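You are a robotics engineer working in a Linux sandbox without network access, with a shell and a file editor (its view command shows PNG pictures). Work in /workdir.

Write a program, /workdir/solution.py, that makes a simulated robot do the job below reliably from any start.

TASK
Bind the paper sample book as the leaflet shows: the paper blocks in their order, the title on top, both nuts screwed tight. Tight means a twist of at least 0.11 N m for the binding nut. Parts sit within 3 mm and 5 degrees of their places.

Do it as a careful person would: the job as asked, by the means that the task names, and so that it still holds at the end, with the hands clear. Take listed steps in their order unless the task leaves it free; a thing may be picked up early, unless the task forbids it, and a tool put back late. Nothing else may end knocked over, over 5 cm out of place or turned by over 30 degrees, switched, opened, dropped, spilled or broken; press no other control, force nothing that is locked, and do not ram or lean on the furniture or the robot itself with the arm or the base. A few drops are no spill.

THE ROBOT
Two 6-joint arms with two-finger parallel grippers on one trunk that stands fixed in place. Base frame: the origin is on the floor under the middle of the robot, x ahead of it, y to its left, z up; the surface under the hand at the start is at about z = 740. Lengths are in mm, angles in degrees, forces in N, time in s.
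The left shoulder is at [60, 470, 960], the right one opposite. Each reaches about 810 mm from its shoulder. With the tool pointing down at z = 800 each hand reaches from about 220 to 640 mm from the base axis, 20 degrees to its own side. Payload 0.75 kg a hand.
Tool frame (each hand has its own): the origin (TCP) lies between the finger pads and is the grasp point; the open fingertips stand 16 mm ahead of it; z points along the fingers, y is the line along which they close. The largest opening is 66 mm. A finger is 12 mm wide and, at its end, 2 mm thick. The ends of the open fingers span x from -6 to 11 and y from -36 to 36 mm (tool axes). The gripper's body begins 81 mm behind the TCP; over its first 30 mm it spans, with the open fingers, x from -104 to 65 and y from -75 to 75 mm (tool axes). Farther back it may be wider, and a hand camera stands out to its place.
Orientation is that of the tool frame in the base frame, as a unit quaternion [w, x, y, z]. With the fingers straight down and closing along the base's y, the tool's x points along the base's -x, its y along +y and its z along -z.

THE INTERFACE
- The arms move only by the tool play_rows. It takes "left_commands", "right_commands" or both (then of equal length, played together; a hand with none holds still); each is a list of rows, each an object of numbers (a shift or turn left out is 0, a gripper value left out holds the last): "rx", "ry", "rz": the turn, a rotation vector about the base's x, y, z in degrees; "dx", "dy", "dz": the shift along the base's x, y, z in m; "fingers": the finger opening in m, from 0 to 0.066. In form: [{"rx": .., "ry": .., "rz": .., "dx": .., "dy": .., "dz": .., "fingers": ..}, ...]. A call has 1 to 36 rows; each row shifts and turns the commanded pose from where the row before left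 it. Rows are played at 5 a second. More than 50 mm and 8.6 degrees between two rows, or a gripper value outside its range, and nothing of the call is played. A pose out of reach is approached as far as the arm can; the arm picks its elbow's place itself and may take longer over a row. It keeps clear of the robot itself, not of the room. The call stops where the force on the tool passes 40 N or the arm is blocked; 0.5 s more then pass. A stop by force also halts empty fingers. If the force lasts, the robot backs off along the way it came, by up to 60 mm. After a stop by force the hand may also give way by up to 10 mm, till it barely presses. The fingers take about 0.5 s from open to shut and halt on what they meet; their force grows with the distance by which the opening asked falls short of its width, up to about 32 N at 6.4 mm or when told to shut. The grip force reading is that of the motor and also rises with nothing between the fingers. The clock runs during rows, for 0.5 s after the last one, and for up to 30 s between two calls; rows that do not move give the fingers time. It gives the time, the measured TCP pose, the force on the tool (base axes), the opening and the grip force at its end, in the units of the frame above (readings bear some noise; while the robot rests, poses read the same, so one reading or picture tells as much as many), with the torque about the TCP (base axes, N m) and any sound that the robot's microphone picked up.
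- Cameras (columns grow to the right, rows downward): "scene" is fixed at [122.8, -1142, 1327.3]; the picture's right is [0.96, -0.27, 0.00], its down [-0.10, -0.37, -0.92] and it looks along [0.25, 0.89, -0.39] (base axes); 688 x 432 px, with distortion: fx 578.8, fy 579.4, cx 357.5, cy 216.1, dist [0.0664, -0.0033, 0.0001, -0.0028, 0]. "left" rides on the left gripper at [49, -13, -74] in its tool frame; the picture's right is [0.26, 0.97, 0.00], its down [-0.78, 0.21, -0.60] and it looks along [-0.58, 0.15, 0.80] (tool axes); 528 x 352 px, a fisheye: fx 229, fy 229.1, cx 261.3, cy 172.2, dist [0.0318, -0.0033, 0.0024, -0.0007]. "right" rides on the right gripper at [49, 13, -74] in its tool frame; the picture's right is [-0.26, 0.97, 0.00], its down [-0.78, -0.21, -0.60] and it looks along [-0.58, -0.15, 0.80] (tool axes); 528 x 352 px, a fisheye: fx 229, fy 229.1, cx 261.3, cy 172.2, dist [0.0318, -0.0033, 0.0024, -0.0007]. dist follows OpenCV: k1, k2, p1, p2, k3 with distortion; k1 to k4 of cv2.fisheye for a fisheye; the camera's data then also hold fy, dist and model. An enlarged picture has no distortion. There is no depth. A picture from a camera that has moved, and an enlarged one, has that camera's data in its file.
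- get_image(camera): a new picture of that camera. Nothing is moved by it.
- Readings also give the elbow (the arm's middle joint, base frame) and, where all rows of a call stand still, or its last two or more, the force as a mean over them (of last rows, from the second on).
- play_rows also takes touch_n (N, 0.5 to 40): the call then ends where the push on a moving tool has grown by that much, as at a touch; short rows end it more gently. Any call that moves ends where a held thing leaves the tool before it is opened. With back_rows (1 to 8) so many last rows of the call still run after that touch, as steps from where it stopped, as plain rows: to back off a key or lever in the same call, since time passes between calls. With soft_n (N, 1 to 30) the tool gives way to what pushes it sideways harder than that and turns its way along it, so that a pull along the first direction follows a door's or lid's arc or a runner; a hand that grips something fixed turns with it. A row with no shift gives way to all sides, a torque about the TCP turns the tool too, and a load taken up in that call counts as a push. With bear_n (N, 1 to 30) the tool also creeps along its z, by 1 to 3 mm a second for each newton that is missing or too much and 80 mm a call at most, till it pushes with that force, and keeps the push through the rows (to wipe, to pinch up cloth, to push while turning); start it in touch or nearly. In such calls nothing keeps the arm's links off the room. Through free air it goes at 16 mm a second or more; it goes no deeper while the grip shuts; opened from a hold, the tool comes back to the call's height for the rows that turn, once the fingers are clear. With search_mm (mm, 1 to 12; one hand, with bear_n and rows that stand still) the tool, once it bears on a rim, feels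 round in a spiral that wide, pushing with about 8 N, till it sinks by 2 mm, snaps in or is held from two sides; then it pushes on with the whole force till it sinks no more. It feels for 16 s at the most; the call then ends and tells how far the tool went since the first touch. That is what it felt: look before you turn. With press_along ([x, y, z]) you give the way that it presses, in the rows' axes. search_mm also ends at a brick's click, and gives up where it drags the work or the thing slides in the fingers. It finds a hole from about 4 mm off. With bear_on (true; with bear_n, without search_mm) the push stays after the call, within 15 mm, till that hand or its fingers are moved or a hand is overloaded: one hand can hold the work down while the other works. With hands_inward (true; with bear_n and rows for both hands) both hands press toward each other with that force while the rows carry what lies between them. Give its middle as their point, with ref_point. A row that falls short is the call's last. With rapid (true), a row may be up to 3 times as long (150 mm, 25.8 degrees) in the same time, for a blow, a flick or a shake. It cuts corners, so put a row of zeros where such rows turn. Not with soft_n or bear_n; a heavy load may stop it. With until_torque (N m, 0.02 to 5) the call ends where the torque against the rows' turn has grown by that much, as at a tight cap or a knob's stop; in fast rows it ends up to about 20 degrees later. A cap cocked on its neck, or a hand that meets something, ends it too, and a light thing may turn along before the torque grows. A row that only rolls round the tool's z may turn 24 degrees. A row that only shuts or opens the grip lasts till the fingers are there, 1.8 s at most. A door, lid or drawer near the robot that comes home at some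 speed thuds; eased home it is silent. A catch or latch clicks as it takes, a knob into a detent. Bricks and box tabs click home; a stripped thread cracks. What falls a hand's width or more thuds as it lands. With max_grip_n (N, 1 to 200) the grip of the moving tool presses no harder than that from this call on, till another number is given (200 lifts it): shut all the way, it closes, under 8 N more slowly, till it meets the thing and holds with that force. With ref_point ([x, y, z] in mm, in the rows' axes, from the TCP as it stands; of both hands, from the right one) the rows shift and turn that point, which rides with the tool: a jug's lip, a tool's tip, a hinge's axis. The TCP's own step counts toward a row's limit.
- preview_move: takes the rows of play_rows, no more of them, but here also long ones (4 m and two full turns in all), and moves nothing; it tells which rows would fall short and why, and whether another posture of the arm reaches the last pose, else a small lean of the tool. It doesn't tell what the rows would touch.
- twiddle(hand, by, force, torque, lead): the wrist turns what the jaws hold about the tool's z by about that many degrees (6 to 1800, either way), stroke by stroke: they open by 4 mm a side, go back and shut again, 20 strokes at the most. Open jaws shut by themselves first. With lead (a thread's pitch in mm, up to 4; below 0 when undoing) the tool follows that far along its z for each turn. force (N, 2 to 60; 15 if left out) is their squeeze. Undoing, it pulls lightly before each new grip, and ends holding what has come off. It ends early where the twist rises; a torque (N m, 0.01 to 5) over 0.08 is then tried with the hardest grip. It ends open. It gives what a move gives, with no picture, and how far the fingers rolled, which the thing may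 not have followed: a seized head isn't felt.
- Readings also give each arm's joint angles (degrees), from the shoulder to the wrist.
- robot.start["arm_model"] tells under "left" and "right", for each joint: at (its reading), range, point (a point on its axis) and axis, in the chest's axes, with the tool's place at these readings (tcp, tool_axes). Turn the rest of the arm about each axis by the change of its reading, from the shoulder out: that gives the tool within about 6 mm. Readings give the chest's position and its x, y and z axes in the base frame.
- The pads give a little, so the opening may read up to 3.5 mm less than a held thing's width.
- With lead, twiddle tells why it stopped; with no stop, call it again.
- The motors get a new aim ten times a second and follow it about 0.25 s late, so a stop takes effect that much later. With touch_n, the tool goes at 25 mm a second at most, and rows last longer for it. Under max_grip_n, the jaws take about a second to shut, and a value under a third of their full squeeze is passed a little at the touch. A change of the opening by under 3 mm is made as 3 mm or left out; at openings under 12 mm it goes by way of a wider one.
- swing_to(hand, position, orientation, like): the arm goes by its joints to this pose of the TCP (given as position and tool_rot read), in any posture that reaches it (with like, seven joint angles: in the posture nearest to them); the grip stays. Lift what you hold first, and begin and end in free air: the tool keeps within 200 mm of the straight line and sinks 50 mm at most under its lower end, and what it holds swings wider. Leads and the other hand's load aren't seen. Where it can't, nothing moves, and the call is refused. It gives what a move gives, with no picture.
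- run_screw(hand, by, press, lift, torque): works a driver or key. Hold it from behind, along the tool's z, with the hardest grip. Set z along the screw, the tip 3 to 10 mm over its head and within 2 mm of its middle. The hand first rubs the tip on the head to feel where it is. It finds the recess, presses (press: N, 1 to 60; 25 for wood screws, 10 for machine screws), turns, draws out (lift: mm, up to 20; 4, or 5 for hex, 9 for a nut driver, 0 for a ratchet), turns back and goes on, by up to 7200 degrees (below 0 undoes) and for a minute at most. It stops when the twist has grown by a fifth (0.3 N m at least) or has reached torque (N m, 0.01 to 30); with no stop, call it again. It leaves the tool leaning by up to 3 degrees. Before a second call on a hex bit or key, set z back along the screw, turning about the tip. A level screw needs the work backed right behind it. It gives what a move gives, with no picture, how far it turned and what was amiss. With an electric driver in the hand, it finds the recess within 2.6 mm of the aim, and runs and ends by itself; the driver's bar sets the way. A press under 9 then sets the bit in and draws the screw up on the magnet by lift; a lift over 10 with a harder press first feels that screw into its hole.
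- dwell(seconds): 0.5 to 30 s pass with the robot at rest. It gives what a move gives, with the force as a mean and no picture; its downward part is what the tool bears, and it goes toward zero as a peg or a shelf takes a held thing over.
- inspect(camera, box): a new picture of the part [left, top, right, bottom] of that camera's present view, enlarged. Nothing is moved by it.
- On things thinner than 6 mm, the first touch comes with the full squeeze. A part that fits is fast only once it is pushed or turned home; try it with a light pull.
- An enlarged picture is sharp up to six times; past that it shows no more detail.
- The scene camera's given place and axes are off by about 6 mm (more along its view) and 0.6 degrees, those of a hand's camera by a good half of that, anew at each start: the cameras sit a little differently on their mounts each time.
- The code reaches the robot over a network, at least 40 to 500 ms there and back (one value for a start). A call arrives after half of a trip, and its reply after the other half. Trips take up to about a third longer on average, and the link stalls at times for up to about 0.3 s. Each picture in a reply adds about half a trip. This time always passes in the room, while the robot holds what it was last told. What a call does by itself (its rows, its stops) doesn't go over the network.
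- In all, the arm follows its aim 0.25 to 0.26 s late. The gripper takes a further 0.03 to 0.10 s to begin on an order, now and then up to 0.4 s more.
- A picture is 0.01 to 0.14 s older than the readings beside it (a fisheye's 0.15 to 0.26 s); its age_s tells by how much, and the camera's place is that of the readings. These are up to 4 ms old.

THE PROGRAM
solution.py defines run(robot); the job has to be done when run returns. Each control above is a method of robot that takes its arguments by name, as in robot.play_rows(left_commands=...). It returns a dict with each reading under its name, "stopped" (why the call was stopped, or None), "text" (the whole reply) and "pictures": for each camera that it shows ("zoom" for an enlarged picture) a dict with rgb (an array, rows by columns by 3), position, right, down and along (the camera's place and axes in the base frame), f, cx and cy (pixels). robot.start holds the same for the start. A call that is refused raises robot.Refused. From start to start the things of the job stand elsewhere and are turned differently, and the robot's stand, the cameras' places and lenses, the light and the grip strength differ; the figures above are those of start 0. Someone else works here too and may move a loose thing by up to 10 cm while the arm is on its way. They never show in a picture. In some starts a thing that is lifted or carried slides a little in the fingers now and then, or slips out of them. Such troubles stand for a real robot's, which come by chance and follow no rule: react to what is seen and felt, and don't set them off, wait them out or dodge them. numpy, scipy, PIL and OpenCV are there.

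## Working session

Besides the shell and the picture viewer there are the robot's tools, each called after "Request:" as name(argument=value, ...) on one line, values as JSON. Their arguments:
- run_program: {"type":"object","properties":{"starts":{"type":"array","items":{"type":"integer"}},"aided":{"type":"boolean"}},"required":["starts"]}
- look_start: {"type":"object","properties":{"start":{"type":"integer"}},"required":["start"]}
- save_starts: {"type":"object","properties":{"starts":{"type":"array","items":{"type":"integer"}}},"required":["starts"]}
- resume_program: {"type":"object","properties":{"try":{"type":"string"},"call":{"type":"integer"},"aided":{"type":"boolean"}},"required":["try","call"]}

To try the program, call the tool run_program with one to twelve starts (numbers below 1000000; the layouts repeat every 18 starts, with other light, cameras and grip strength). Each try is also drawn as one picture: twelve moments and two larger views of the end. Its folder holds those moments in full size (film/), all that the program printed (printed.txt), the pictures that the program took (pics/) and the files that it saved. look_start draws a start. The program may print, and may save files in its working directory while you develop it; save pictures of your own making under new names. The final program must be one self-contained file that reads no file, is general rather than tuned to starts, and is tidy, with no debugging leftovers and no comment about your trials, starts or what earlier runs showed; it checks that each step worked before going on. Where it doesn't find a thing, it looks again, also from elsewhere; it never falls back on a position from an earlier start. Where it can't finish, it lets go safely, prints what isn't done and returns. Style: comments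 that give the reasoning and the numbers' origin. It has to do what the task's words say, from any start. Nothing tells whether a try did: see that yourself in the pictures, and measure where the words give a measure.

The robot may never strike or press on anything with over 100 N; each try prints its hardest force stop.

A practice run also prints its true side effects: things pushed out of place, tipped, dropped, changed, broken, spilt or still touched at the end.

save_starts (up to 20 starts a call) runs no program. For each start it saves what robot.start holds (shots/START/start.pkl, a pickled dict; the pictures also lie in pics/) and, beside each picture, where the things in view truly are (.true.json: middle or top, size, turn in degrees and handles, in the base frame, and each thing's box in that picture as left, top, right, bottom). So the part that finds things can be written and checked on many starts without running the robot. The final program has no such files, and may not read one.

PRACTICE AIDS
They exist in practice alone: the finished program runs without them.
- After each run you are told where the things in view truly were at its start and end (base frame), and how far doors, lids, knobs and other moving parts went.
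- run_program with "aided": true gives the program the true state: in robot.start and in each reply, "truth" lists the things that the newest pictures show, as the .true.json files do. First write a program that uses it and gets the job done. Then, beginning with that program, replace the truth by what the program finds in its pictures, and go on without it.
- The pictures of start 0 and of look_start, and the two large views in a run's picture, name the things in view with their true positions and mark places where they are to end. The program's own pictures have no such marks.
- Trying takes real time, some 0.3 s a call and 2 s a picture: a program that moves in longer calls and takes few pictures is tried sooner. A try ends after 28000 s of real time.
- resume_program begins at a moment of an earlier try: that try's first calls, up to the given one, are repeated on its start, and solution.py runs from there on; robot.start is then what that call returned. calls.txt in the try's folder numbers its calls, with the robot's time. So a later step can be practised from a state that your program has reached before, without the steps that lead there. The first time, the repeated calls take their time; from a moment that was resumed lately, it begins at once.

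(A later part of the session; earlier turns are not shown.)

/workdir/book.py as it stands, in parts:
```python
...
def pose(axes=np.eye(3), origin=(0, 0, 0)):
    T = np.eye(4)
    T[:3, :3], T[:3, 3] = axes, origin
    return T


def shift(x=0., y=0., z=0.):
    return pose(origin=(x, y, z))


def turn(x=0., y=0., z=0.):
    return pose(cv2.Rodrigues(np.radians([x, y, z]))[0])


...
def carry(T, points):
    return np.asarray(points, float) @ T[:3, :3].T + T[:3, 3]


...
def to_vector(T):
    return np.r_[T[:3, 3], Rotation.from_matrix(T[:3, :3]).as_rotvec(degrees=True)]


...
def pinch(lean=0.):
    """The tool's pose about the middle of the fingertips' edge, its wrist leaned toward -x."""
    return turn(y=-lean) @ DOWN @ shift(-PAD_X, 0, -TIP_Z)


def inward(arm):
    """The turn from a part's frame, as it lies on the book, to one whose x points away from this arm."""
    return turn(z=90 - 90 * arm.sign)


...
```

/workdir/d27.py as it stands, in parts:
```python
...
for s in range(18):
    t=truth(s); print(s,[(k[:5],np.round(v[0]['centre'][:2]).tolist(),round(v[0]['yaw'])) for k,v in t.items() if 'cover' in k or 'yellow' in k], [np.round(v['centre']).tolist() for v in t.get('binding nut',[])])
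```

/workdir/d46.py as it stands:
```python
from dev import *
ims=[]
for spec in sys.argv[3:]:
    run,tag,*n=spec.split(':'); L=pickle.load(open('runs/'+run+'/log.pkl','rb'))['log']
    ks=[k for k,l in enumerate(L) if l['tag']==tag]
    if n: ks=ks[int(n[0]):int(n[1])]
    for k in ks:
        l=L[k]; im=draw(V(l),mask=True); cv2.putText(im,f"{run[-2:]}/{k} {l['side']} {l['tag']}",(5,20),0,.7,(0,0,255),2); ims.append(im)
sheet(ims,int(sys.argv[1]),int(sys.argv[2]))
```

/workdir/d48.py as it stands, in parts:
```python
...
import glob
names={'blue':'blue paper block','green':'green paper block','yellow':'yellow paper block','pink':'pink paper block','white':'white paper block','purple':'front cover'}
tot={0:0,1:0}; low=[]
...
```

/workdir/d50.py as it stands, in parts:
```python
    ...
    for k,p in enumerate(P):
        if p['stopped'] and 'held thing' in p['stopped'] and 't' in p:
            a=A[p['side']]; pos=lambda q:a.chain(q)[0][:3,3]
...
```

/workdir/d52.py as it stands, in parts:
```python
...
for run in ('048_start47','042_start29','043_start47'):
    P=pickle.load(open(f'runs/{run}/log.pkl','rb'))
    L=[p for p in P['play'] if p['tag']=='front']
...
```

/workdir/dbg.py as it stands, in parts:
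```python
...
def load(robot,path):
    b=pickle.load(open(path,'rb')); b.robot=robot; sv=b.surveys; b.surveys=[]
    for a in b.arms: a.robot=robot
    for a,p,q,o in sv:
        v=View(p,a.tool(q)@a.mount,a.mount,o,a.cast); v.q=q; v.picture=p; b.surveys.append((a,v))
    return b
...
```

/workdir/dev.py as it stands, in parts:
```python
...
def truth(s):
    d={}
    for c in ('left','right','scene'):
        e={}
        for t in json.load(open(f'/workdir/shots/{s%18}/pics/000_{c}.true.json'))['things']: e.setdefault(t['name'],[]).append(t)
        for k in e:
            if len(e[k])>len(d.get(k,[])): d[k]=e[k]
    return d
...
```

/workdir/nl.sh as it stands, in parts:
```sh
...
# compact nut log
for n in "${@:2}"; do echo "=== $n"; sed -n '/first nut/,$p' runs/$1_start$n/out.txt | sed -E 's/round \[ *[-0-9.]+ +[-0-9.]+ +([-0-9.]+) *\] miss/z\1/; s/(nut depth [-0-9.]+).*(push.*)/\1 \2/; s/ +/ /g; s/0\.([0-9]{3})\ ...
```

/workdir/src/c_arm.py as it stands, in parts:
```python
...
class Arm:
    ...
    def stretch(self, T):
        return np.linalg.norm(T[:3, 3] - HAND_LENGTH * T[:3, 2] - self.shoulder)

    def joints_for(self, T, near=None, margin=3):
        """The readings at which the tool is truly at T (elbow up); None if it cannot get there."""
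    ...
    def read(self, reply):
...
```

```bash
cd /workdir; cat > d53.py <<'E'
from dev import *
b=pickle.load(open('runs/042_start29/s0.pkl','rb')); a=b.arms[1]; part=b.layers[5]; print(to_vector(part.pose),a.shoulder, a.limits.T)
for lean,along,roll,yaw in [(25,15,0,0),(25,15,3,0),(28,30,5,0),(32,35,6,0),(32,45,9,0),(25,45,5,0),(28,45,5,0),(32,45,5,0),(28,50,5,0),(25,50,6,0),(20,50,6,0),(20,50,7,0),(28,45,4,4),(28,45,5,4),(28,45,5,-4)]:
    grip=shift(z=-3.5)@turn(x=roll)@inward(a)@shift(x=-along)@turn(z=yaw)@pinch(lean)
    out=[]
    for dz in (0,28,45):
        T=shift(z=dz)@part.pose@grip; q=a.joints_for(T,margin=0); out.append('%.0f %s'%(a.stretch(T),None if q is None else q[1:3].round(1)))
    tips=carry(part.pose@grip,[(x,y,16) for y in (-33,33) for x in (-1.3,8.7)])[:,2]
    print(lean,along,roll,yaw,out,tips)
E
OMP_NUM_THREADS=1 timeout 200 python d53.py; python d46.py 3 520 042_start29:nut0:0:3
```

```text
[ 643.34 -194.65  756.02    0.      0.    -87.33] [  59.7 -469.7  960. ] [[-175. -104.    2. -175. -105. -175.]
 [ 175.   70.  178.  175.  126.  175.]]
25 15 0 0 ['612 None', '612 None', '612 None'] [750.41 754.63 750.41 754.63]
25 15 3 0 ['602 None', '602 None', '603 None'] [748.68 752.9  752.14 756.36]
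28 30 5 0 ['591 [67.7 37.3]', '590 [64.9 37.5]', '591 [63.4 37.1]'] [747.3  751.98 753.06 757.73]
32 35 6 0 ['585 [66.5 41.5]', '585 [63.5 41.9]', '585 [61.9 41.7]'] [746.43 751.7  753.33 758.6 ]
32 45 9 0 ['575 [63.1 48.5]', '574 [60.1 49. ]', '574 [58.5 48.8]'] [744.74 749.97 755.06 760.3 ]
25 45 5 0 ['589 [66.6 38.6]', '589 [63.8 38.6]', '590 [62.5 38.1]'] [747.54 751.75 753.29 757.5 ]
28 45 5 0 ['588 [66.6 39.5]', '588 [63.8 39.7]', '588 [62.3 39.3]'] [747.3  751.98 753.06 757.73]
32 45 5 0 ['587 [67.  40.3]', '586 [64.  40.8]', '586 [62.5 40.6]'] [747.   752.28 752.75 758.03]
28 50 5 0 ['587 [66.3 40.1]', '587 [63.5 40.3]', '587 [62. 40.]'] [747.3  751.98 753.06 757.73]
25 50 6 0 ['585 [65.  41.8]', '585 [62.3 41.8]', '585 [60.8 41.4]'] [746.97 751.17 753.87 758.07]
20 50 6 0 ['587 [65.2 40. ]', '588 [62.6 39.8]', '588 [61.2 39.1]'] [747.37 750.77 754.27 757.67]
20 50 7 0 ['584 [64.  42.5]', '584 [61.3 42.3]', '585 [60.  41.7]'] [746.8  750.19 754.84 758.24]
28 45 4 4 ['598 None', '598 [68.6 29.9]', '599 [67.3 29.3]'] [747.9  752.54 752.49 757.13]
28 45 5 4 ['595 [69.7 33.2]', '595 [66.9 33.4]', '595 [65.5 32.9]'] [747.34 751.96 753.08 757.7 ]
28 45 5 -4 ['581 [64.2 44.6]', '580 [61.3 44.8]', '581 [59.8 44.5]'] [747.28 752.01 753.02 757.75]
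```

View /workdir/view/a.png

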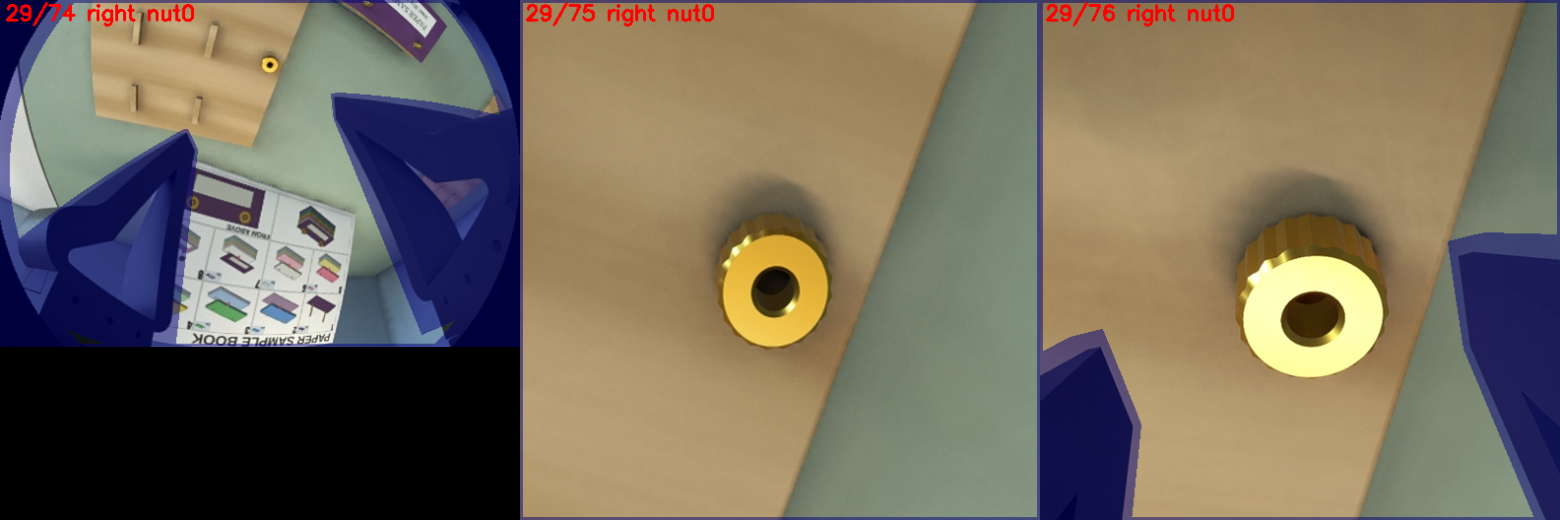

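```bash
cd /workdir; cat > d54.py <<'E'
from dev import *
import glob,re,os
for d in sorted(glob.glob('runs/04[238]_*')):
    s=int(d.split('start')[1]); t=truth(s)
    if not os.path.exists(d+'/log.pkl'): continue
    P=pickle.load(open(d+'/log.pkl','rb'))['play']
    q=max(P,key=lambda p:p['q'][1]); qc=max(p['qc'][1] for p in P if p['qc'] is not None); e=min(p['q'][2] for p in P)
    out=[]
    if os.path.exists(d+'/s0.pkl'):
        b=pickle.load(open(d+'/s0.pkl','rb'))
        out=['%.0f'%np.linalg.norm(p.pose[:2,3]-t[p.name.replace(' block',' paper block')][0]['centre'][:2]) for p in b.layers]
    nuts=[np.array(m.split(),float) for m in re.findall(r'  nut \[([^\]]*)\]',open(d+'/out.txt').read())]
    nn=['%.0f'%min(np.linalg.norm(n[:2]-x['centre'][:2]) for x in t['binding nut']) for n in nuts]
    print(d[5:],'q1 %.1f %s qc %.1f elbow %.0f'%(q['q'][1],q['tag'],qc,e),[ (p['tag'],p['stopped'][:30]) for p in P if p['stopped'] and 'held thing' not in p['stopped']],out,nn)
E
OMP_NUM_THREADS=1 timeout 500 python d54.py
```

```text
042_start19 q1 61.7 nut0 qc 61.3 elbow 31 [] ['7', '7', '8', '7', '8', '7'] ['7', '190', '6', '152']
042_start21 q1 56.6 back qc 56.2 elbow 32 [] ['3', '8', '8', '1', '8', '5'] ['3', '8']
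042_start24 q1 58.7 back qc 57.9 elbow 31 [] ['10', '6', '8', '10', '7', '10'] []
042_start25 q1 58.9 back qc 58.4 elbow 35 [] ['2', '3', '3', '1', '3', '3'] ['3', '1']
042_start26 q1 61.5 nut0 qc 60.6 elbow 32 [] ['1', '2', '2', '2', '2', '1'] []
042_start27 q1 55.3 back qc 54.4 elbow 32 [] ['3', '4', '4', '3', '4', '4'] ['2', '4', '143']
042_start29 q1 66.0 nut1 qc 65.6 elbow 31 [] ['4', '6', '6', '4', '6', '5'] ['5', '106', '6']
042_start31 q1 58.3 back qc 57.5 elbow 30 [] ['3', '3', '4', '2', '3', '3'] ['56', '2']
042_start32 q1 59.8 back qc 59.3 elbow 31 [] ['2', '1', '2', '2', '2', '2'] ['0']
042_start33 q1 63.7 nut0 qc 63.3 elbow 33 [] ['5', '9', '9', '5', '9', '5'] ['5', '205', '8']
042_start34 q1 58.7 back qc 58.3 elbow 32 [] ['5', '3', '3', '5', '3', '5'] ['4', '4']
042_start35 q1 66.7 nut1 qc 66.0 elbow 31 [] ['4', '2', '1', '4', '1', '3'] ['1', '119', '3', '147']
043_start36 q1 54.2 back qc 54.1 elbow 33 [] ['3', '5', '6', '2', '6', '5'] ['60', '5']
043_start38 q1 66.3 nut0 qc 65.6 elbow 31 [] ['3', '3', '2', '4', '3', '3'] ['4', '2', '156']
043_start40 q1 54.0 back qc 53.6 elbow 34 [] ['2', '2', '2', '3', '2', '3'] []
043_start41 q1 64.8 front qc 64.0 elbow 15 [('back', 'out of reach')] ['10', '6', '7', '10', '6', '10'] ['5', '9']
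043_start42 q1 56.8 back qc 55.8 elbow 31 [('nut0', 'out of reach'), ('nut0', 'out of reach'), ('nut0', 'out of reach'), ('nut0', 'out of reach')] ['9', '7', '8', '10', '7', '9'] ['7']
043_start44 q1 57.3 back qc 56.6 elbow 30 [] ['0', '2', '1', '1', '1', '1'] []
043_start45 q1 55.1 back qc 54.6 elbow 34 [] ['4', '7', '7', '2', '7', '4'] ['3', '6', '233']
043_start46 q1 64.5 nut0 qc 64.3 elbow 33 [] ['10', '4', '6', '9', '5', '11'] ['8', '140', '5', '148']
043_start47 q1 48.9 back qc 48.8 elbow 33 [] [] []
043_start48 q1 54.6 back qc 54.1 elbow 32 [] ['9', '6', '8', '8', '7', '10'] ['7', '306', '8']
043_start49 q1 57.4 back qc 57.7 elbow 32 [] ['3', '4', '6', '3', '6', '3'] ['2', '4']
043_start50 q1 59.1 back qc 58.8 elbow 36 [] ['2', '2', '3', '2', '3', '3'] ['1', '2']
048_start19 q1 60.0 back qc 59.9 elbow 32 [] [] []
048_start21 q1 56.8 back qc 56.1 elbow 33 [('nut0', 'stopped in row 7 (right hand):')] [] ['3', '95', '94', '85']
048_start25 q1 58.7 back qc 58.0 elbow 29 [] [] []
048_start33 q1 58.1 back qc 57.8 elbow 31 [] [] []
048_start34 q1 58.7 back qc 58.1 elbow 32 [('yellow', 'stopped in row 1 (right hand):')] [] []
048_start35 q1 57.7 back qc 57.3 elbow 30 [] [] []
048_start38 q1 56.2 back qc 55.5 elbow 31 [] [] []
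048_start40 q1 54.4 back qc 53.5 elbow 33 [] [] []
048_start41 q1 61.7 back qc 61.4 elbow 31 [] [] []
048_start42 q1 56.6 back qc 55.8 elbow 31 [('blue', 'out of reach'), ('blue', 'out of reach'), ('blue', 'out of reach'), ('blue', 'out of reach'), ('blue', 'out of reach'), ('blue', 'out of reach'), ('blue', 'out of reach')] [] []
048_start44 q1 57.3 green qc 57.2 elbow 31 [('green', 'stopped in row 9 (right hand):')] [] []
048_start47 q1 63.6 front qc 62.9 elbow 30 [] [] []
```

```bash
cd /workdir; for r in 042_start31 043_start36; do grep -A8 "first nut" runs/$r/out.txt | cut -c1-200; cat runs/$r/printed.txt | cut -c1-300| head; done; head -30 runs/048_start42/out.txt | cut -c1-260; head -8 runs/043_start41/out.txt | cut -c1-300; python - <<'E'
from dev import *
for s in (31,36): print([(n['centre'],n['tilt']) for n in truth(s)['binding nut']])
E
```

```text
== screwing on the first nut call 366 pic 54 real 633 cpu 13
  nut [487.2  240.9  746.59] [0. 0. 1.] moved [-0.52 -0.63 -2.78]
  nut miss [-2.9   0.96 -1.06  0.26  0.56  0.03] lean 0
  held [ 2.31  0.18 15.46] tilt 2.3 share 1.00 0.97
  rough [-0.23  0.33  0.52  0.22 -0.11 -0.14] 0.96 post [ 0.7  -0.27 -0.  ] 1.00
  nut depth 5.5 8/3.6 8/0.7 7/0.8 7/1.5 7/1.4 7/0.8 7/0.5 7/0.6 7/0.6 7/0.6 7/0.6 7/0.5 6/0.5 6/0.4 6/1.3 4/0.6 4/0.6 4/0.5 4/0.4 3/1.5 3/1.6 1/0.8 1/0.7 1/0.6 1/0.6 1/0.5 1/0.3 0/0.5 -3/1.1 -5/1.8 -5
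  on book [-40.59  17.92  54.46] 0.91
  hold [-3.72 -2.14 -1.84]
  round [356.85  84.73   6.16] miss [  4.6    1.71 -27.63]
OK
== screwing on the first nut call 387 pic 66 real 707 cpu 18
  nut [ 457.39 -208.95  752.65] [0. 0. 1.] moved [-0.3   0.35 -0.02]
  nut miss [-0.54  0.14 -0.22 -0.3   0.34  0.11] lean 0
  held [ 1.16 -0.   12.55] tilt 1.7 share 1.01 0.95
  rough [0.55 0.65 1.04 0.13 0.01 0.02] 0.98 post [-0.94  0.25 -0.01] 1.00
  nut depth 6.4 6/1.9 6/1.7 5/0.7 5/0.7 5/0.6 5/0.4 5/0.3 5/0.7 4/0.6 4/0.6 4/0.6 4/0.4 3/1.0 2/1.1 2/1.0 1/0.4 1/0.1 -5/2.2 -6/0.5 -6/0.9 -6/0.7 -6/0.7 -6/0.9 -6/0.9 -6/0.6 -6/0.6 push 8.8
  on book [40.68 18.69 53.95] 0.91
  hold [ 1.51 -0.35  1.09]
  round [305.55 -22.41   3.62] miss [ -4.8   -1.52 -27.43]
OK
{'blue block': 85.0, 'yellow block': 40.0, 'white block': 20.0, 'nut': 0.0}
== laying the back cover ready call 0 pic 0 real 0 cpu 0
  reconcile [ 1.09 -1.48] [ 0.05 -0.07  0.18  0.44 -0.59]
== threading the blue block call 75 pic 35 real 176 cpu 12
  pick miss [ 0.48  0.39  0.25 -0.03 -0.07  0.06]
  viewpoint [-36. -22.]
  DROP blue block 85.0
  V blu 40,-41,6.0/-1; gre -406,-12,20.0/6; yel -427,177,20.0/3; pin 244,-5,20.0/-4; whi -417,83,20.0/6; fro 254,185,17.0/-6; bin -283,-15,13.0/-92; bin 109,105,10.0/-80
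  gaps [1.02 1.13] off [ 40.54 -41.25  40.55 -39.87] shares 1.00 0.00 [258.82 -38.71 738.43  -0.    -0.   -91.88] tilt 3.5
   [106 ["right hand out of reach, approached as far as the arm can: row 1 (row 1: the arm would meet the robot's body; short by 3.0 mm and 1.0 degrees)"]]
  pick miss [  0.59   0.85 -14.28   0.24   0.    -0.03]
   [114 ["right hand out of reach, approached as far as the arm can: row 1 (row 1: the arm would meet the robot's body; short by 4.0 mm and 0.0 degrees)"]]
  pick miss [ -0.37   0.14 -13.4    0.11  -0.02  -0.12]
   [122 ["right hand out of reach, approached as far as the arm can: row 1 (row 1: the arm would meet the robot's body; short by 3.0 mm and 0.0 degrees)"]]
  pick miss [ -1.03  -1.28 -14.45  -0.38   0.29   0.14]
   [133 ["right hand out of reach, approached as far as the arm can: row 1 (row 1: the arm would meet the robot's body; short by 4.0 mm and 0.0 degrees)"]]
  pick miss [  0.37   0.54 -14.32   0.16  -0.18  -0.07]
   [144 ["right hand out of reach, approached as far as the arm can: row 1 (row 1: the arm would meet the robot's body; short by 4.0 mm and 1.0 degrees)"]]
  pick miss [  0.05   0.83 -14.39   0.19   0.11   0.15]
   [155 ["right hand out of reach, approached as far as the arm can: row 1 (row 1: the arm would meet the robot's body; short by 5.0 mm and 1.0 degrees)"]]
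  pick miss [  0.83   0.48 -13.23   0.01  -0.     0.26]
   [166 ["right hand out of reach, approached as far as the arm can: row 1 (row 1: the arm would meet the robot's body; short by 4.0 mm and 0.0 degrees)"]]
  pick miss [  0.26  -0.31 -14.34   0.05   0.12   0.27]
Traceback (most recent call last):
  File "solution.py", line 20, in run
    TAG[0]='nut%d'%(k-7) if k>6 else name.split()[2]; print('==',name,calls(),'pic',len(LOG),'real %.0f cpu %.0f'%(time.time()-t0,time.process_time())); step()
                                                                                                                                                         ~~~~^^
  File "/workdir/book.py", line 1229, in add_layer
    arm, grip = self.pick(part)
                ~~~~~~~~~^^^^^^
== laying the back cover ready call 0 pic 0 real 0 cpu 0
  reconcile [-1.09  0.28] [-0.03 -0.25  0.9  -0.44  0.11]
   [stopped 67 play_rows: stopped in row 1 (right hand): the held thing left the tool; the commanded pose is now the measured one]
   [71 ['right hand out of reach, approached as far as the arm can: row 33 (row 33: the arm is stretched; short by 2.0 mm and 4.0 degrees)']]
== threading the blue block call 115 pic 36 real 227 cpu 10
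  pick miss [ 0.7   0.93  0.46 -0.01 -0.04  0.08]
  viewpoint [-32. -18.]
  held change [-0.17 -0.04 -0.3  -0.63 -0.04 -0.04] share 1.00
[([535.0, 270.0, 745.0], 0), ([302.0, -223.0, 753.0], 0)]
[([466.0, 183.0, 753.0], 0), ([505.0, -172.0, 753.0], 0)]
```

```bash
cd /workdir; for s in 19 25 33 34 35 38 40 41 44; do echo "--- $s"; grep -v "^  lower\|pick miss\|viewpoint\|held change\|  tips\|File\|~~\|Trace\|^    [a-zA-Z]\|\^^" runs/048_start$s/out.txt | tail -12 | cut -c1-190; done
```

```text
--- 19
  DROP blue block 0.0
  V blu -34,-23,7.0/0; gre -365,37,20.0/-2; yel -359,227,20.0/-5; pin 236,23,20.0/0; whi -362,132,20.0/-2; fro 234,213,17.0/-2; bin -218,99,10.0/-91; bin 115,230,13.0/161
  gaps [0.51 0.37] off [-33.17 -22.36 -33.17 -22.8 ] shares 1.00 0.31 [347.01  33.99 739.61   0.    -0.02 -89.62] tilt 0.2
  no tips
  no tips
  no tips
  no tips
  gaps [3.62 2.83] off [-25.28   5.79 -25.07   0.  ] shares 1.00 0.13 [372.75  24.59 740.55  -0.02   0.02 -85.64] tilt 0.4
   (no sight of book in pic 46)
book.Trouble: the book is nowhere to be seen
V2 blu -24,-12,7.0/5; gre -364,16,20.0/-1; yel -362,206,20.0/-4; pin 237,12,20.0/1; whi -363,111,20.0/-1; fro 232,202,17.0/-1; bin -218,80,10.0/-90; bin 112,217,13.0/162
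END FAIL threading the blue block: Trouble('the book is nowhere to be seen') call 191 real 406
--- 25
{'blue block': 85.0, 'yellow block': 60.0, 'white block': 40.0, 'nut': 0.0}
== laying the back cover ready call 0 pic 0 real 0 cpu 0
  reconcile [-0.68  0.98] [-0.03 -0.02  0.07 -0.27  0.39]
   [stopped 70 play_rows: stopped in row 6 (left hand): the held thing left the tool; the commanded pose is now the measured one]
== threading the blue block call 94 pic 37 real 250 cpu 11
  DROP blue block 85.0
  V blu 46,-46,6.0/3; gre -361,26,20.0/-1; yel -361,216,20.0/-3; pin 270,26,20.0/0; whi -361,121,20.0/0; fro 266,216,17.0/-2; bin -233,95,13.0/-123; bin 367,98,13.0/-33
  gaps [0.47 0.49] off [ 43.74 -42.35  43.85 -46.54] shares 1.00 0.00 [273.76 -44.84 740.11   0.     0.   -86.97] tilt 3.5
book.Trouble: the blue block is nowhere to be seen
V2 blu 46,-46,6.0/3; gre -361,26,20.0/-1; yel -361,216,20.0/-3; pin 270,26,20.0/0; whi -361,121,20.0/0; fro 266,216,17.0/-2; bin -233,95,13.0/-123; bin 367,98,13.0/-33
END FAIL threading the blue block: Trouble('the blue block is nowhere to be seen') call 154 real 393
--- 33
{'blue block': 85.0, 'pink block': 40.0, 'white block': 20.0, 'nut': 30.0}
== laying the back cover ready call 0 pic 0 real 0 cpu 0
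  reconcile [ 1.29 -0.06] [ 0.03  0.12 -0.33  0.52 -0.03]
== threading the blue block call 101 pic 38 real 236 cpu 12
  DROP blue block 85.0
  V blu 15,23,44.0/1; gre -335,12,20.0/1; yel -341,202,20.0/-1; pin 238,38,20.0/-2; whi -338,107,20.0/2; fro 242,228,17.0/-4; bin -240,99,13.0/-76; bin 145,264,13.0/33
book.Trouble: the blue block is nowhere to be seen
V2 blu 15,23,44.0/1; gre -335,12,20.0/1; yel -341,202,20.0/-1; pin 238,38,20.0/-2; whi -338,107,20.0/2; fro 242,228,17.0/-4; bin -240,99,13.0/-76; bin 145,264,13.0/33
END FAIL threading the blue block: Trouble('the blue block is nowhere to be seen') call 160 real 349
--- 34
   [334 ['stops so far: 1, the hardest at 46 N']]
   [335 ['stops so far: 1, the hardest at 46 N']]
   [337 ['stops so far: 1, the hardest at 46 N']]
   [338 ['stops so far: 1, the hardest at 46 N']]
   (no sight of book in pic 75)
   [340 ['stops so far: 1, the hardest at 46 N']]
   [341 ['stops so far: 1, the hardest at 46 N']]
book.Trouble: the book cannot be measured
   [343 ['stops so far: 1, the hardest at 46 N']]
   [344 ['stops so far: 1, the hardest at 46 N']]
V2 blu -1,-1,7.0/-1; gre -1,0,15.0/-1; yel 21,-17,23.0/9; pin 251,-5,20.0/-11; whi -362,158,20.0/-9; fro 285,181,17.0/-13; bin -441,246,13.0/166; bin 164,60,13.0/-137
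END FAIL threading the yellow block: Trouble('the book cannot be measured') call 345 real 782
--- 35
{'blue block': 40.0, 'yellow block': 40.0, 'front cover': 60.0, 'nut': 0.0}
== laying the back cover ready call 0 pic 0 real 0 cpu 0
  reconcile [ 1.72 -0.82] [ 0.05 -0.1   0.41  0.69 -0.33]
== threading the blue block call 77 pic 33 real 210 cpu 12
  DROP blue block 40.0
  V blu 5,-5,29.0/0; gre -370,53,20.0/-6; yel -352,243,20.0/-9; pin 212,-3,20.0/-9; whi -361,148,20.0/-5; fro 236,185,17.0/-11; bin -386,-16,10.0/-85; bin 135,166,13.0/110
book.Trouble: the blue block is nowhere to be seen
V2 blu 5,-5,29.0/0; gre -370,53,20.0/-6; yel -352,243,20.0/-9; pin 212,-3,20.0/-9; whi -361,148,20.0/-5; fro 236,185,17.0/-11; bin -386,-16,10.0/-85; bin 135,166,13.0/110
END FAIL threading the blue block: Trouble('the blue block is nowhere to be seen') call 141 real 358
--- 38
  DROP blue block 40.0
  V blu 2,-14,7.0/-1; gre -355,39,20.0/-9; yel -327,227,20.0/-12; pin 275,25,20.0/-6; whi -341,133,20.0/-9; fro 292,214,17.0/-8; bin -218,2,10.0/89; bin 157,195,13.0/56
  gaps [0.73 0.97] off [  1.21 -15.09   1.21 -14.85] shares 1.00 0.20 [345.68  -2.08 743.86   0.02   0.01 -89.67] tilt 0.7
  gaps [0.6  1.36] off [-0.05  0.48 -0.05  0.32] shares 0.96 0.98 [358.78   0.23 743.72   0.1    0.03 -89.81] tilt 0.7
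== threading the green block call 160 pic 40 real 352 cpu 14
  gaps [0.62 0.23] off [-0.37 -0.46 -0.37 -0.45] shares 0.97 0.98 [362.97   1.29 742.45  -0.05   0.11 -90.59] tilt 0.3
== threading the yellow block call 203 pic 44 real 429 cpu 14
  DROP yellow block 60.0
  V blu 1,0,7.0/0; gre -0,-1,15.0/0; yel -16,5,46.0/0; pin 274,27,20.0/-5; whi -344,124,20.0/-8; fro 287,216,17.0/-7; bin -219,-5,10.0/90; bin 153,195,13.0/57
book.Trouble: the yellow block is nowhere to be seen
V2 blu 1,0,7.0/0; gre -0,-1,15.0/0; yel -17,-5,42.0/0; pin 274,27,20.0/-5; whi -344,124,20.0/-8; fro 287,216,17.0/-7; bin -219,-5,10.0/90; bin 153,195,13.0/57
END FAIL threading the yellow block: Trouble('the yellow block is nowhere to be seen') call 265 real 564
--- 40
  gaps [0.5  0.42] off [-23.42 -21.49 -23.36 -24.38] shares 1.00 0.12 [298.41  18.72 741.64   0.    -0.   -93.38] tilt 0.3
   (weak sight of book in pic 59: 0.76)
  gaps [0.93 0.68] off [-0.33 -0.65 -0.33 -0.66] shares 0.95 0.97 [326.67   3.32 741.27  -0.06   0.01 -90.26] tilt 0.2
== threading the green block call 231 pic 64 real 496 cpu 18
  gaps [ 0.25 -0.14] off [0.32 0.39 0.32 0.57] shares 0.95 0.95 [326.83   2.11 741.53   0.01  -0.09 -90.41] tilt 0.4
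== threading the yellow block call 272 pic 67 real 570 cpu 18
   [stopped 282 play_rows: stopped in row 9 (left hand): the held thing left the tool; the commanded pose is now the measured one]
   [stopped 299 play_rows: stopped in row 9 (left hand): the held thing left the tool; the commanded pose is now the measured one]
   [stopped 318 play_rows: stopped in row 7 (left hand): the held thing left the tool; the commanded pose is now the measured one]
book.Trouble: the left arm cannot reach [280.  12. 848.]
V2 blu 0,-1,7.0/0; gre 1,0,15.0/1; yel -0,-43,16.0/1; pin 282,-17,20.0/1; whi -309,68,20.0/7; fro 275,173,17.0/-1; bin -195,150,13.0/95; bin 155,7,13.0/119
END FAIL threading the yellow block: Trouble('the left arm cannot reach [280.  12. 848.]') call 331 real 690
--- 41
  no tips
  no tips
  no tips
  no tips
  no tips
  no tips
  no tips
  gaps [-0.73 -0.79] off [  6.38 -20.39   6.49 -16.29] shares 1.00 0.40 [403.93  -5.04 742.78  -0.01   0.01 -89.68] tilt 0.5
   (no sight of book in pic 62)
book.Trouble: the book is nowhere to be seen
V2 blu 0,0,7.0/0; gre 4,-16,15.0/3; yel -309,204,20.0/-4; pin 298,48,20.0/2; whi -310,109,20.0/0; fro 289,237,17.0/0; bin -406,35,13.0/-7; bin 184,39,13.0/-65
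END FAIL threading the green block: Trouble('the book is nowhere to be seen') call 352 real 695
--- 44
   [287 ['stops so far: 1, the hardest at 40 N']]
   [289 ['stops so far: 1, the hardest at 40 N']]
   [291 ['stops so far: 1, the hardest at 40 N']]
   [293 ['stops so far: 1, the hardest at 40 N']]
   [295 ['stops so far: 1, the hardest at 40 N']]
   [297 ['stops so far: 1, the hardest at 40 N']]
   [299 ['stops so far: 1, the hardest at 40 N']]
book.Trouble: the book is nowhere to be seen
   [301 ['stops so far: 1, the hardest at 40 N']]
   [302 ['stops so far: 1, the hardest at 40 N']]
V2 blu 1,-0,7.0/0; gre 46,-15,15.0/-8; yel -245,224,20.0/-14; pin 243,-85,20.0/-17; whi -263,130,20.0/-11; fro 293,98,17.0/-19; bin -273,-24,13.0/-146; bin 166,120,13.0/32
END FAIL threading the green block: Trouble('the book is nowhere to be seen') call 303 real 692
```

```bash
cd /workdir; sed -n '/yellow block call/,$p' runs/048_start40/out.txt | cut -c1-200 | head -30; cat > d55.py <<'E'
from dev import *
ims=[]
for s,ks in ((40,None),(33,None),(35,None),(38,None),(25,None)):
    L=pickle.load(open(f'runs/048_start{s}/log.pkl','rb'))['log']
    print(s,len(L),[(k,l['tag'],'F' if l['pic'].get('model')=='fisheye' else 'z') for k,l in enumerate(L) if l['tag']==L[-1]['tag']])
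E
python d55.py; python d46.py 4 390 048_start40:yellow:0:12
```

```text
== threading the yellow block call 272 pic 67 real 570 cpu 18
  pick miss [-0.56  0.08 -0.19 -0.19 -0.08 -0.03]
  viewpoint [ 36. -22.]
   [stopped 282 play_rows: stopped in row 9 (left hand): the held thing left the tool; the commanded pose is now the measured one]
  pick miss [ 0.26  0.62 -0.34  0.16  0.    0.32]
  viewpoint [ 36. -22.]
   [stopped 299 play_rows: stopped in row 9 (left hand): the held thing left the tool; the commanded pose is now the measured one]
  pick miss [-2.34 -1.67 -2.52 -0.33  0.   -0.4 ]
  viewpoint [ 36. -22.]
   [stopped 318 play_rows: stopped in row 7 (left hand): the held thing left the tool; the commanded pose is now the measured one]
Traceback (most recent call last):
  File "solution.py", line 20, in run
    TAG[0]='nut%d'%(k-7) if k>6 else name.split()[2]; print('==',name,calls(),'pic',len(LOG),'real %.0f cpu %.0f'%(time.time()-t0,time.process_time())); step()
                                                                                                                                                         ~~~~^^
  File "/workdir/book.py", line 1229, in add_layer
    arm, grip = self.pick(part)
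                ~~~~~~~~~^^^^^^
  File "/workdir/book.py", line 1104, in pick
    self.go(arm, shift(z=45) @ part.pose @ grip)
    ~~~~~~~^^^^^^^^^^^^^^^^^^^^^^^^^^^^^^^^^^^^^
  File "solution.py", line 16, in go2
    return go(arm,goal,*a)
  File "/workdir/book.py", line 827, in go
    return self.travel(arm, goal, height)
           ~~~~~~~~~~~^^^^^^^^^^^^^^^^^^^
  File "/workdir/book.py", line 837, in travel
    stopped = arm.move(stop)
  File "/workdir/book.py", line 489, in move
    raise Trouble(f'the {self.side} arm cannot reach {goal[:3, 3].round()}')
book.Trouble: the left arm cannot reach [280.  12. 848.]
40 75 [(67, 'yellow', 'z'), (68, 'yellow', 'F'), (69, 'yellow', 'z'), (70, 'yellow', 'z'), (71, 'yellow', 'F'), (72, 'yellow', 'z'), (73, 'yellow', 'z'), (74, 'yellow', 'F')]
33 58 [(38, 'blue', 'z'), (39, 'blue', 'z'), (40, 'blue', 'F'), (41, 'blue', 'z'), (42, 'blue', 'F'), (43, 'blue', 'F'), (44, 'blue', 'F'), (45, 'blue', 'F'), (46, 'blue', 'F'), (47, 'blue', 'F'), (48, 'blue', 'F'), (49, 'blue', 'F'), (50, 'blue', 'F'), (51, 'blue', 'F'), (52, 'blue', 'F'), (53, 'blue', 'F'), (54, 'blue', 'F'), (55, 'blue', 'F'), (56, 'blue', 'F'), (57, 'blue', 'F')]
35 54 [(33, 'blue', 'z'), (34, 'blue', 'z'), (35, 'blue', 'F'), (36, 'blue', 'z'), (37, 'blue', 'F'), (38, 'blue', 'F'), (39, 'blue', 'F'), (40, 'blue', 'F'), (41, 'blue', 'F'), (42, 'blue', 'F'), (43, 'blue', 'F'), (44, 'blue', 'F'), (45, 'blue', 'F'), (46, 'blue', 'F'), (47, 'blue', 'F'), (48, 'blue', 'F'), (49, 'blue', 'F'), (50, 'blue', 'F'), (51, 'blue', 'F'), (52, 'blue', 'F'), (53, 'blue', 'F')]
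38 65 [(44, 'yellow', 'z'), (45, 'yellow', 'F'), (46, 'yellow', 'z'), (47, 'yellow', 'F'), (48, 'yellow', 'F'), (49, 'yellow', 'F'), (50, 'yellow', 'F'), (51, 'yellow', 'F'), (52, 'yellow', 'F'), (53, 'yellow', 'F'), (54, 'yellow', 'F'), (55, 'yellow', 'F'), (56, 'yellow', 'F'), (57, 'yellow', 'F'), (58, 'yellow', 'F'), (59, 'yellow', 'F'), (60, 'yellow', 'F'), (61, 'yellow', 'F'), (62, 'yellow', 'F'), (63, 'yellow', 'F'), (64, 'yellow', 'F')]
25 57 [(37, 'blue', 'z'), (38, 'blue', 'z'), (39, 'blue', 'F'), (40, 'blue', 'z'), (41, 'blue', 'F'), (42, 'blue', 'F'), (43, 'blue', 'F'), (44, 'blue', 'F'), (45, 'blue', 'F'), (46, 'blue', 'F'), (47, 'blue', 'F'), (48, 'blue', 'F'), (49, 'blue', 'F'), (50, 'blue', 'F'), (51, 'blue', 'F'), (52, 'blue', 'F'), (53, 'blue', 'F'), (54, 'blue', 'F'), (55, 'blue', 'F'), (56, 'blue', 'F')]
```

View /workdir/view/a.png

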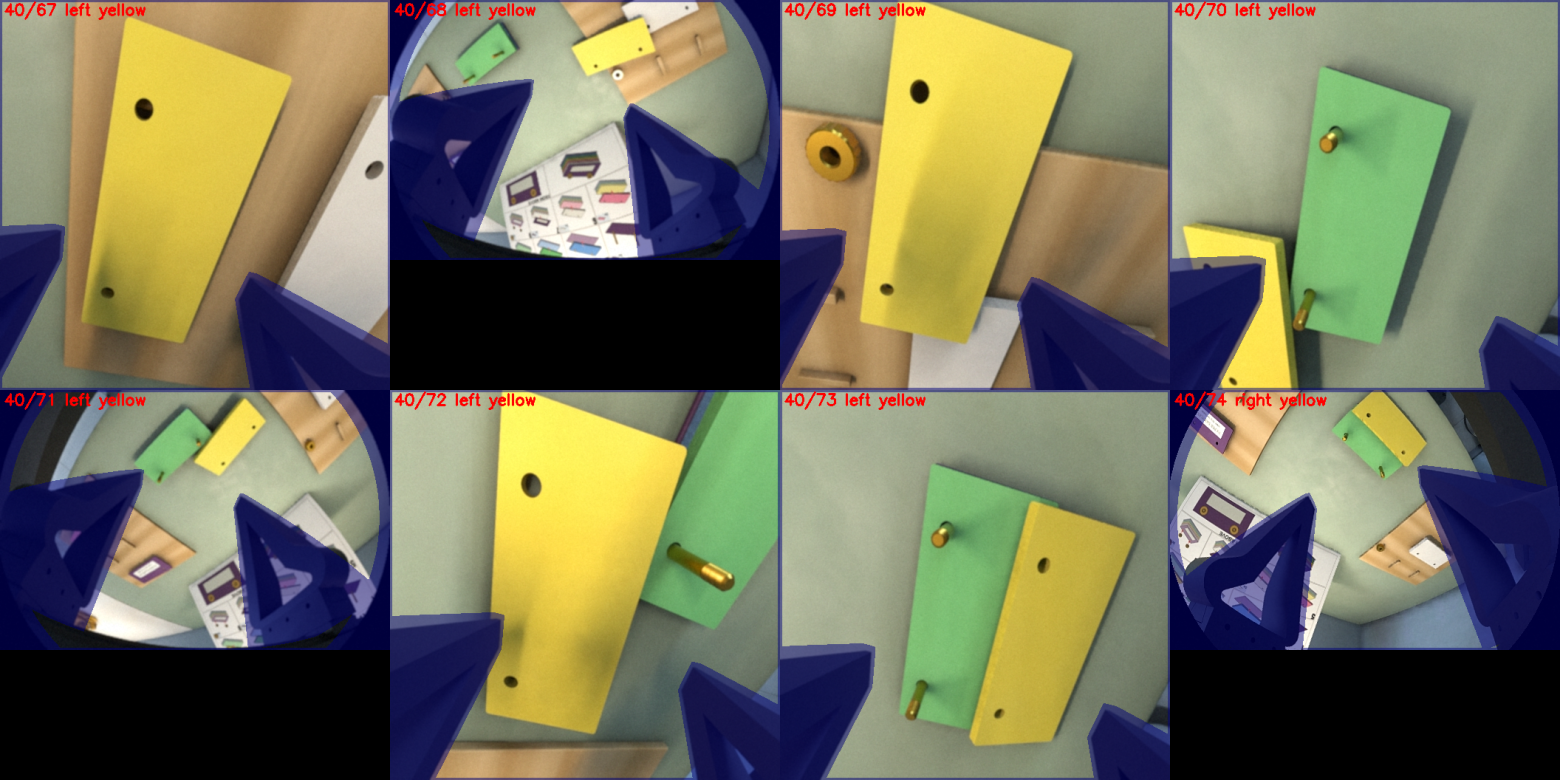

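```bash
cd /workdir; python d46.py 4 390 048_start33:blue:2:5 048_start35:blue:2:5 048_start38:yellow:1:4 048_start25:blue:2:5
```

```text
(no output)
```

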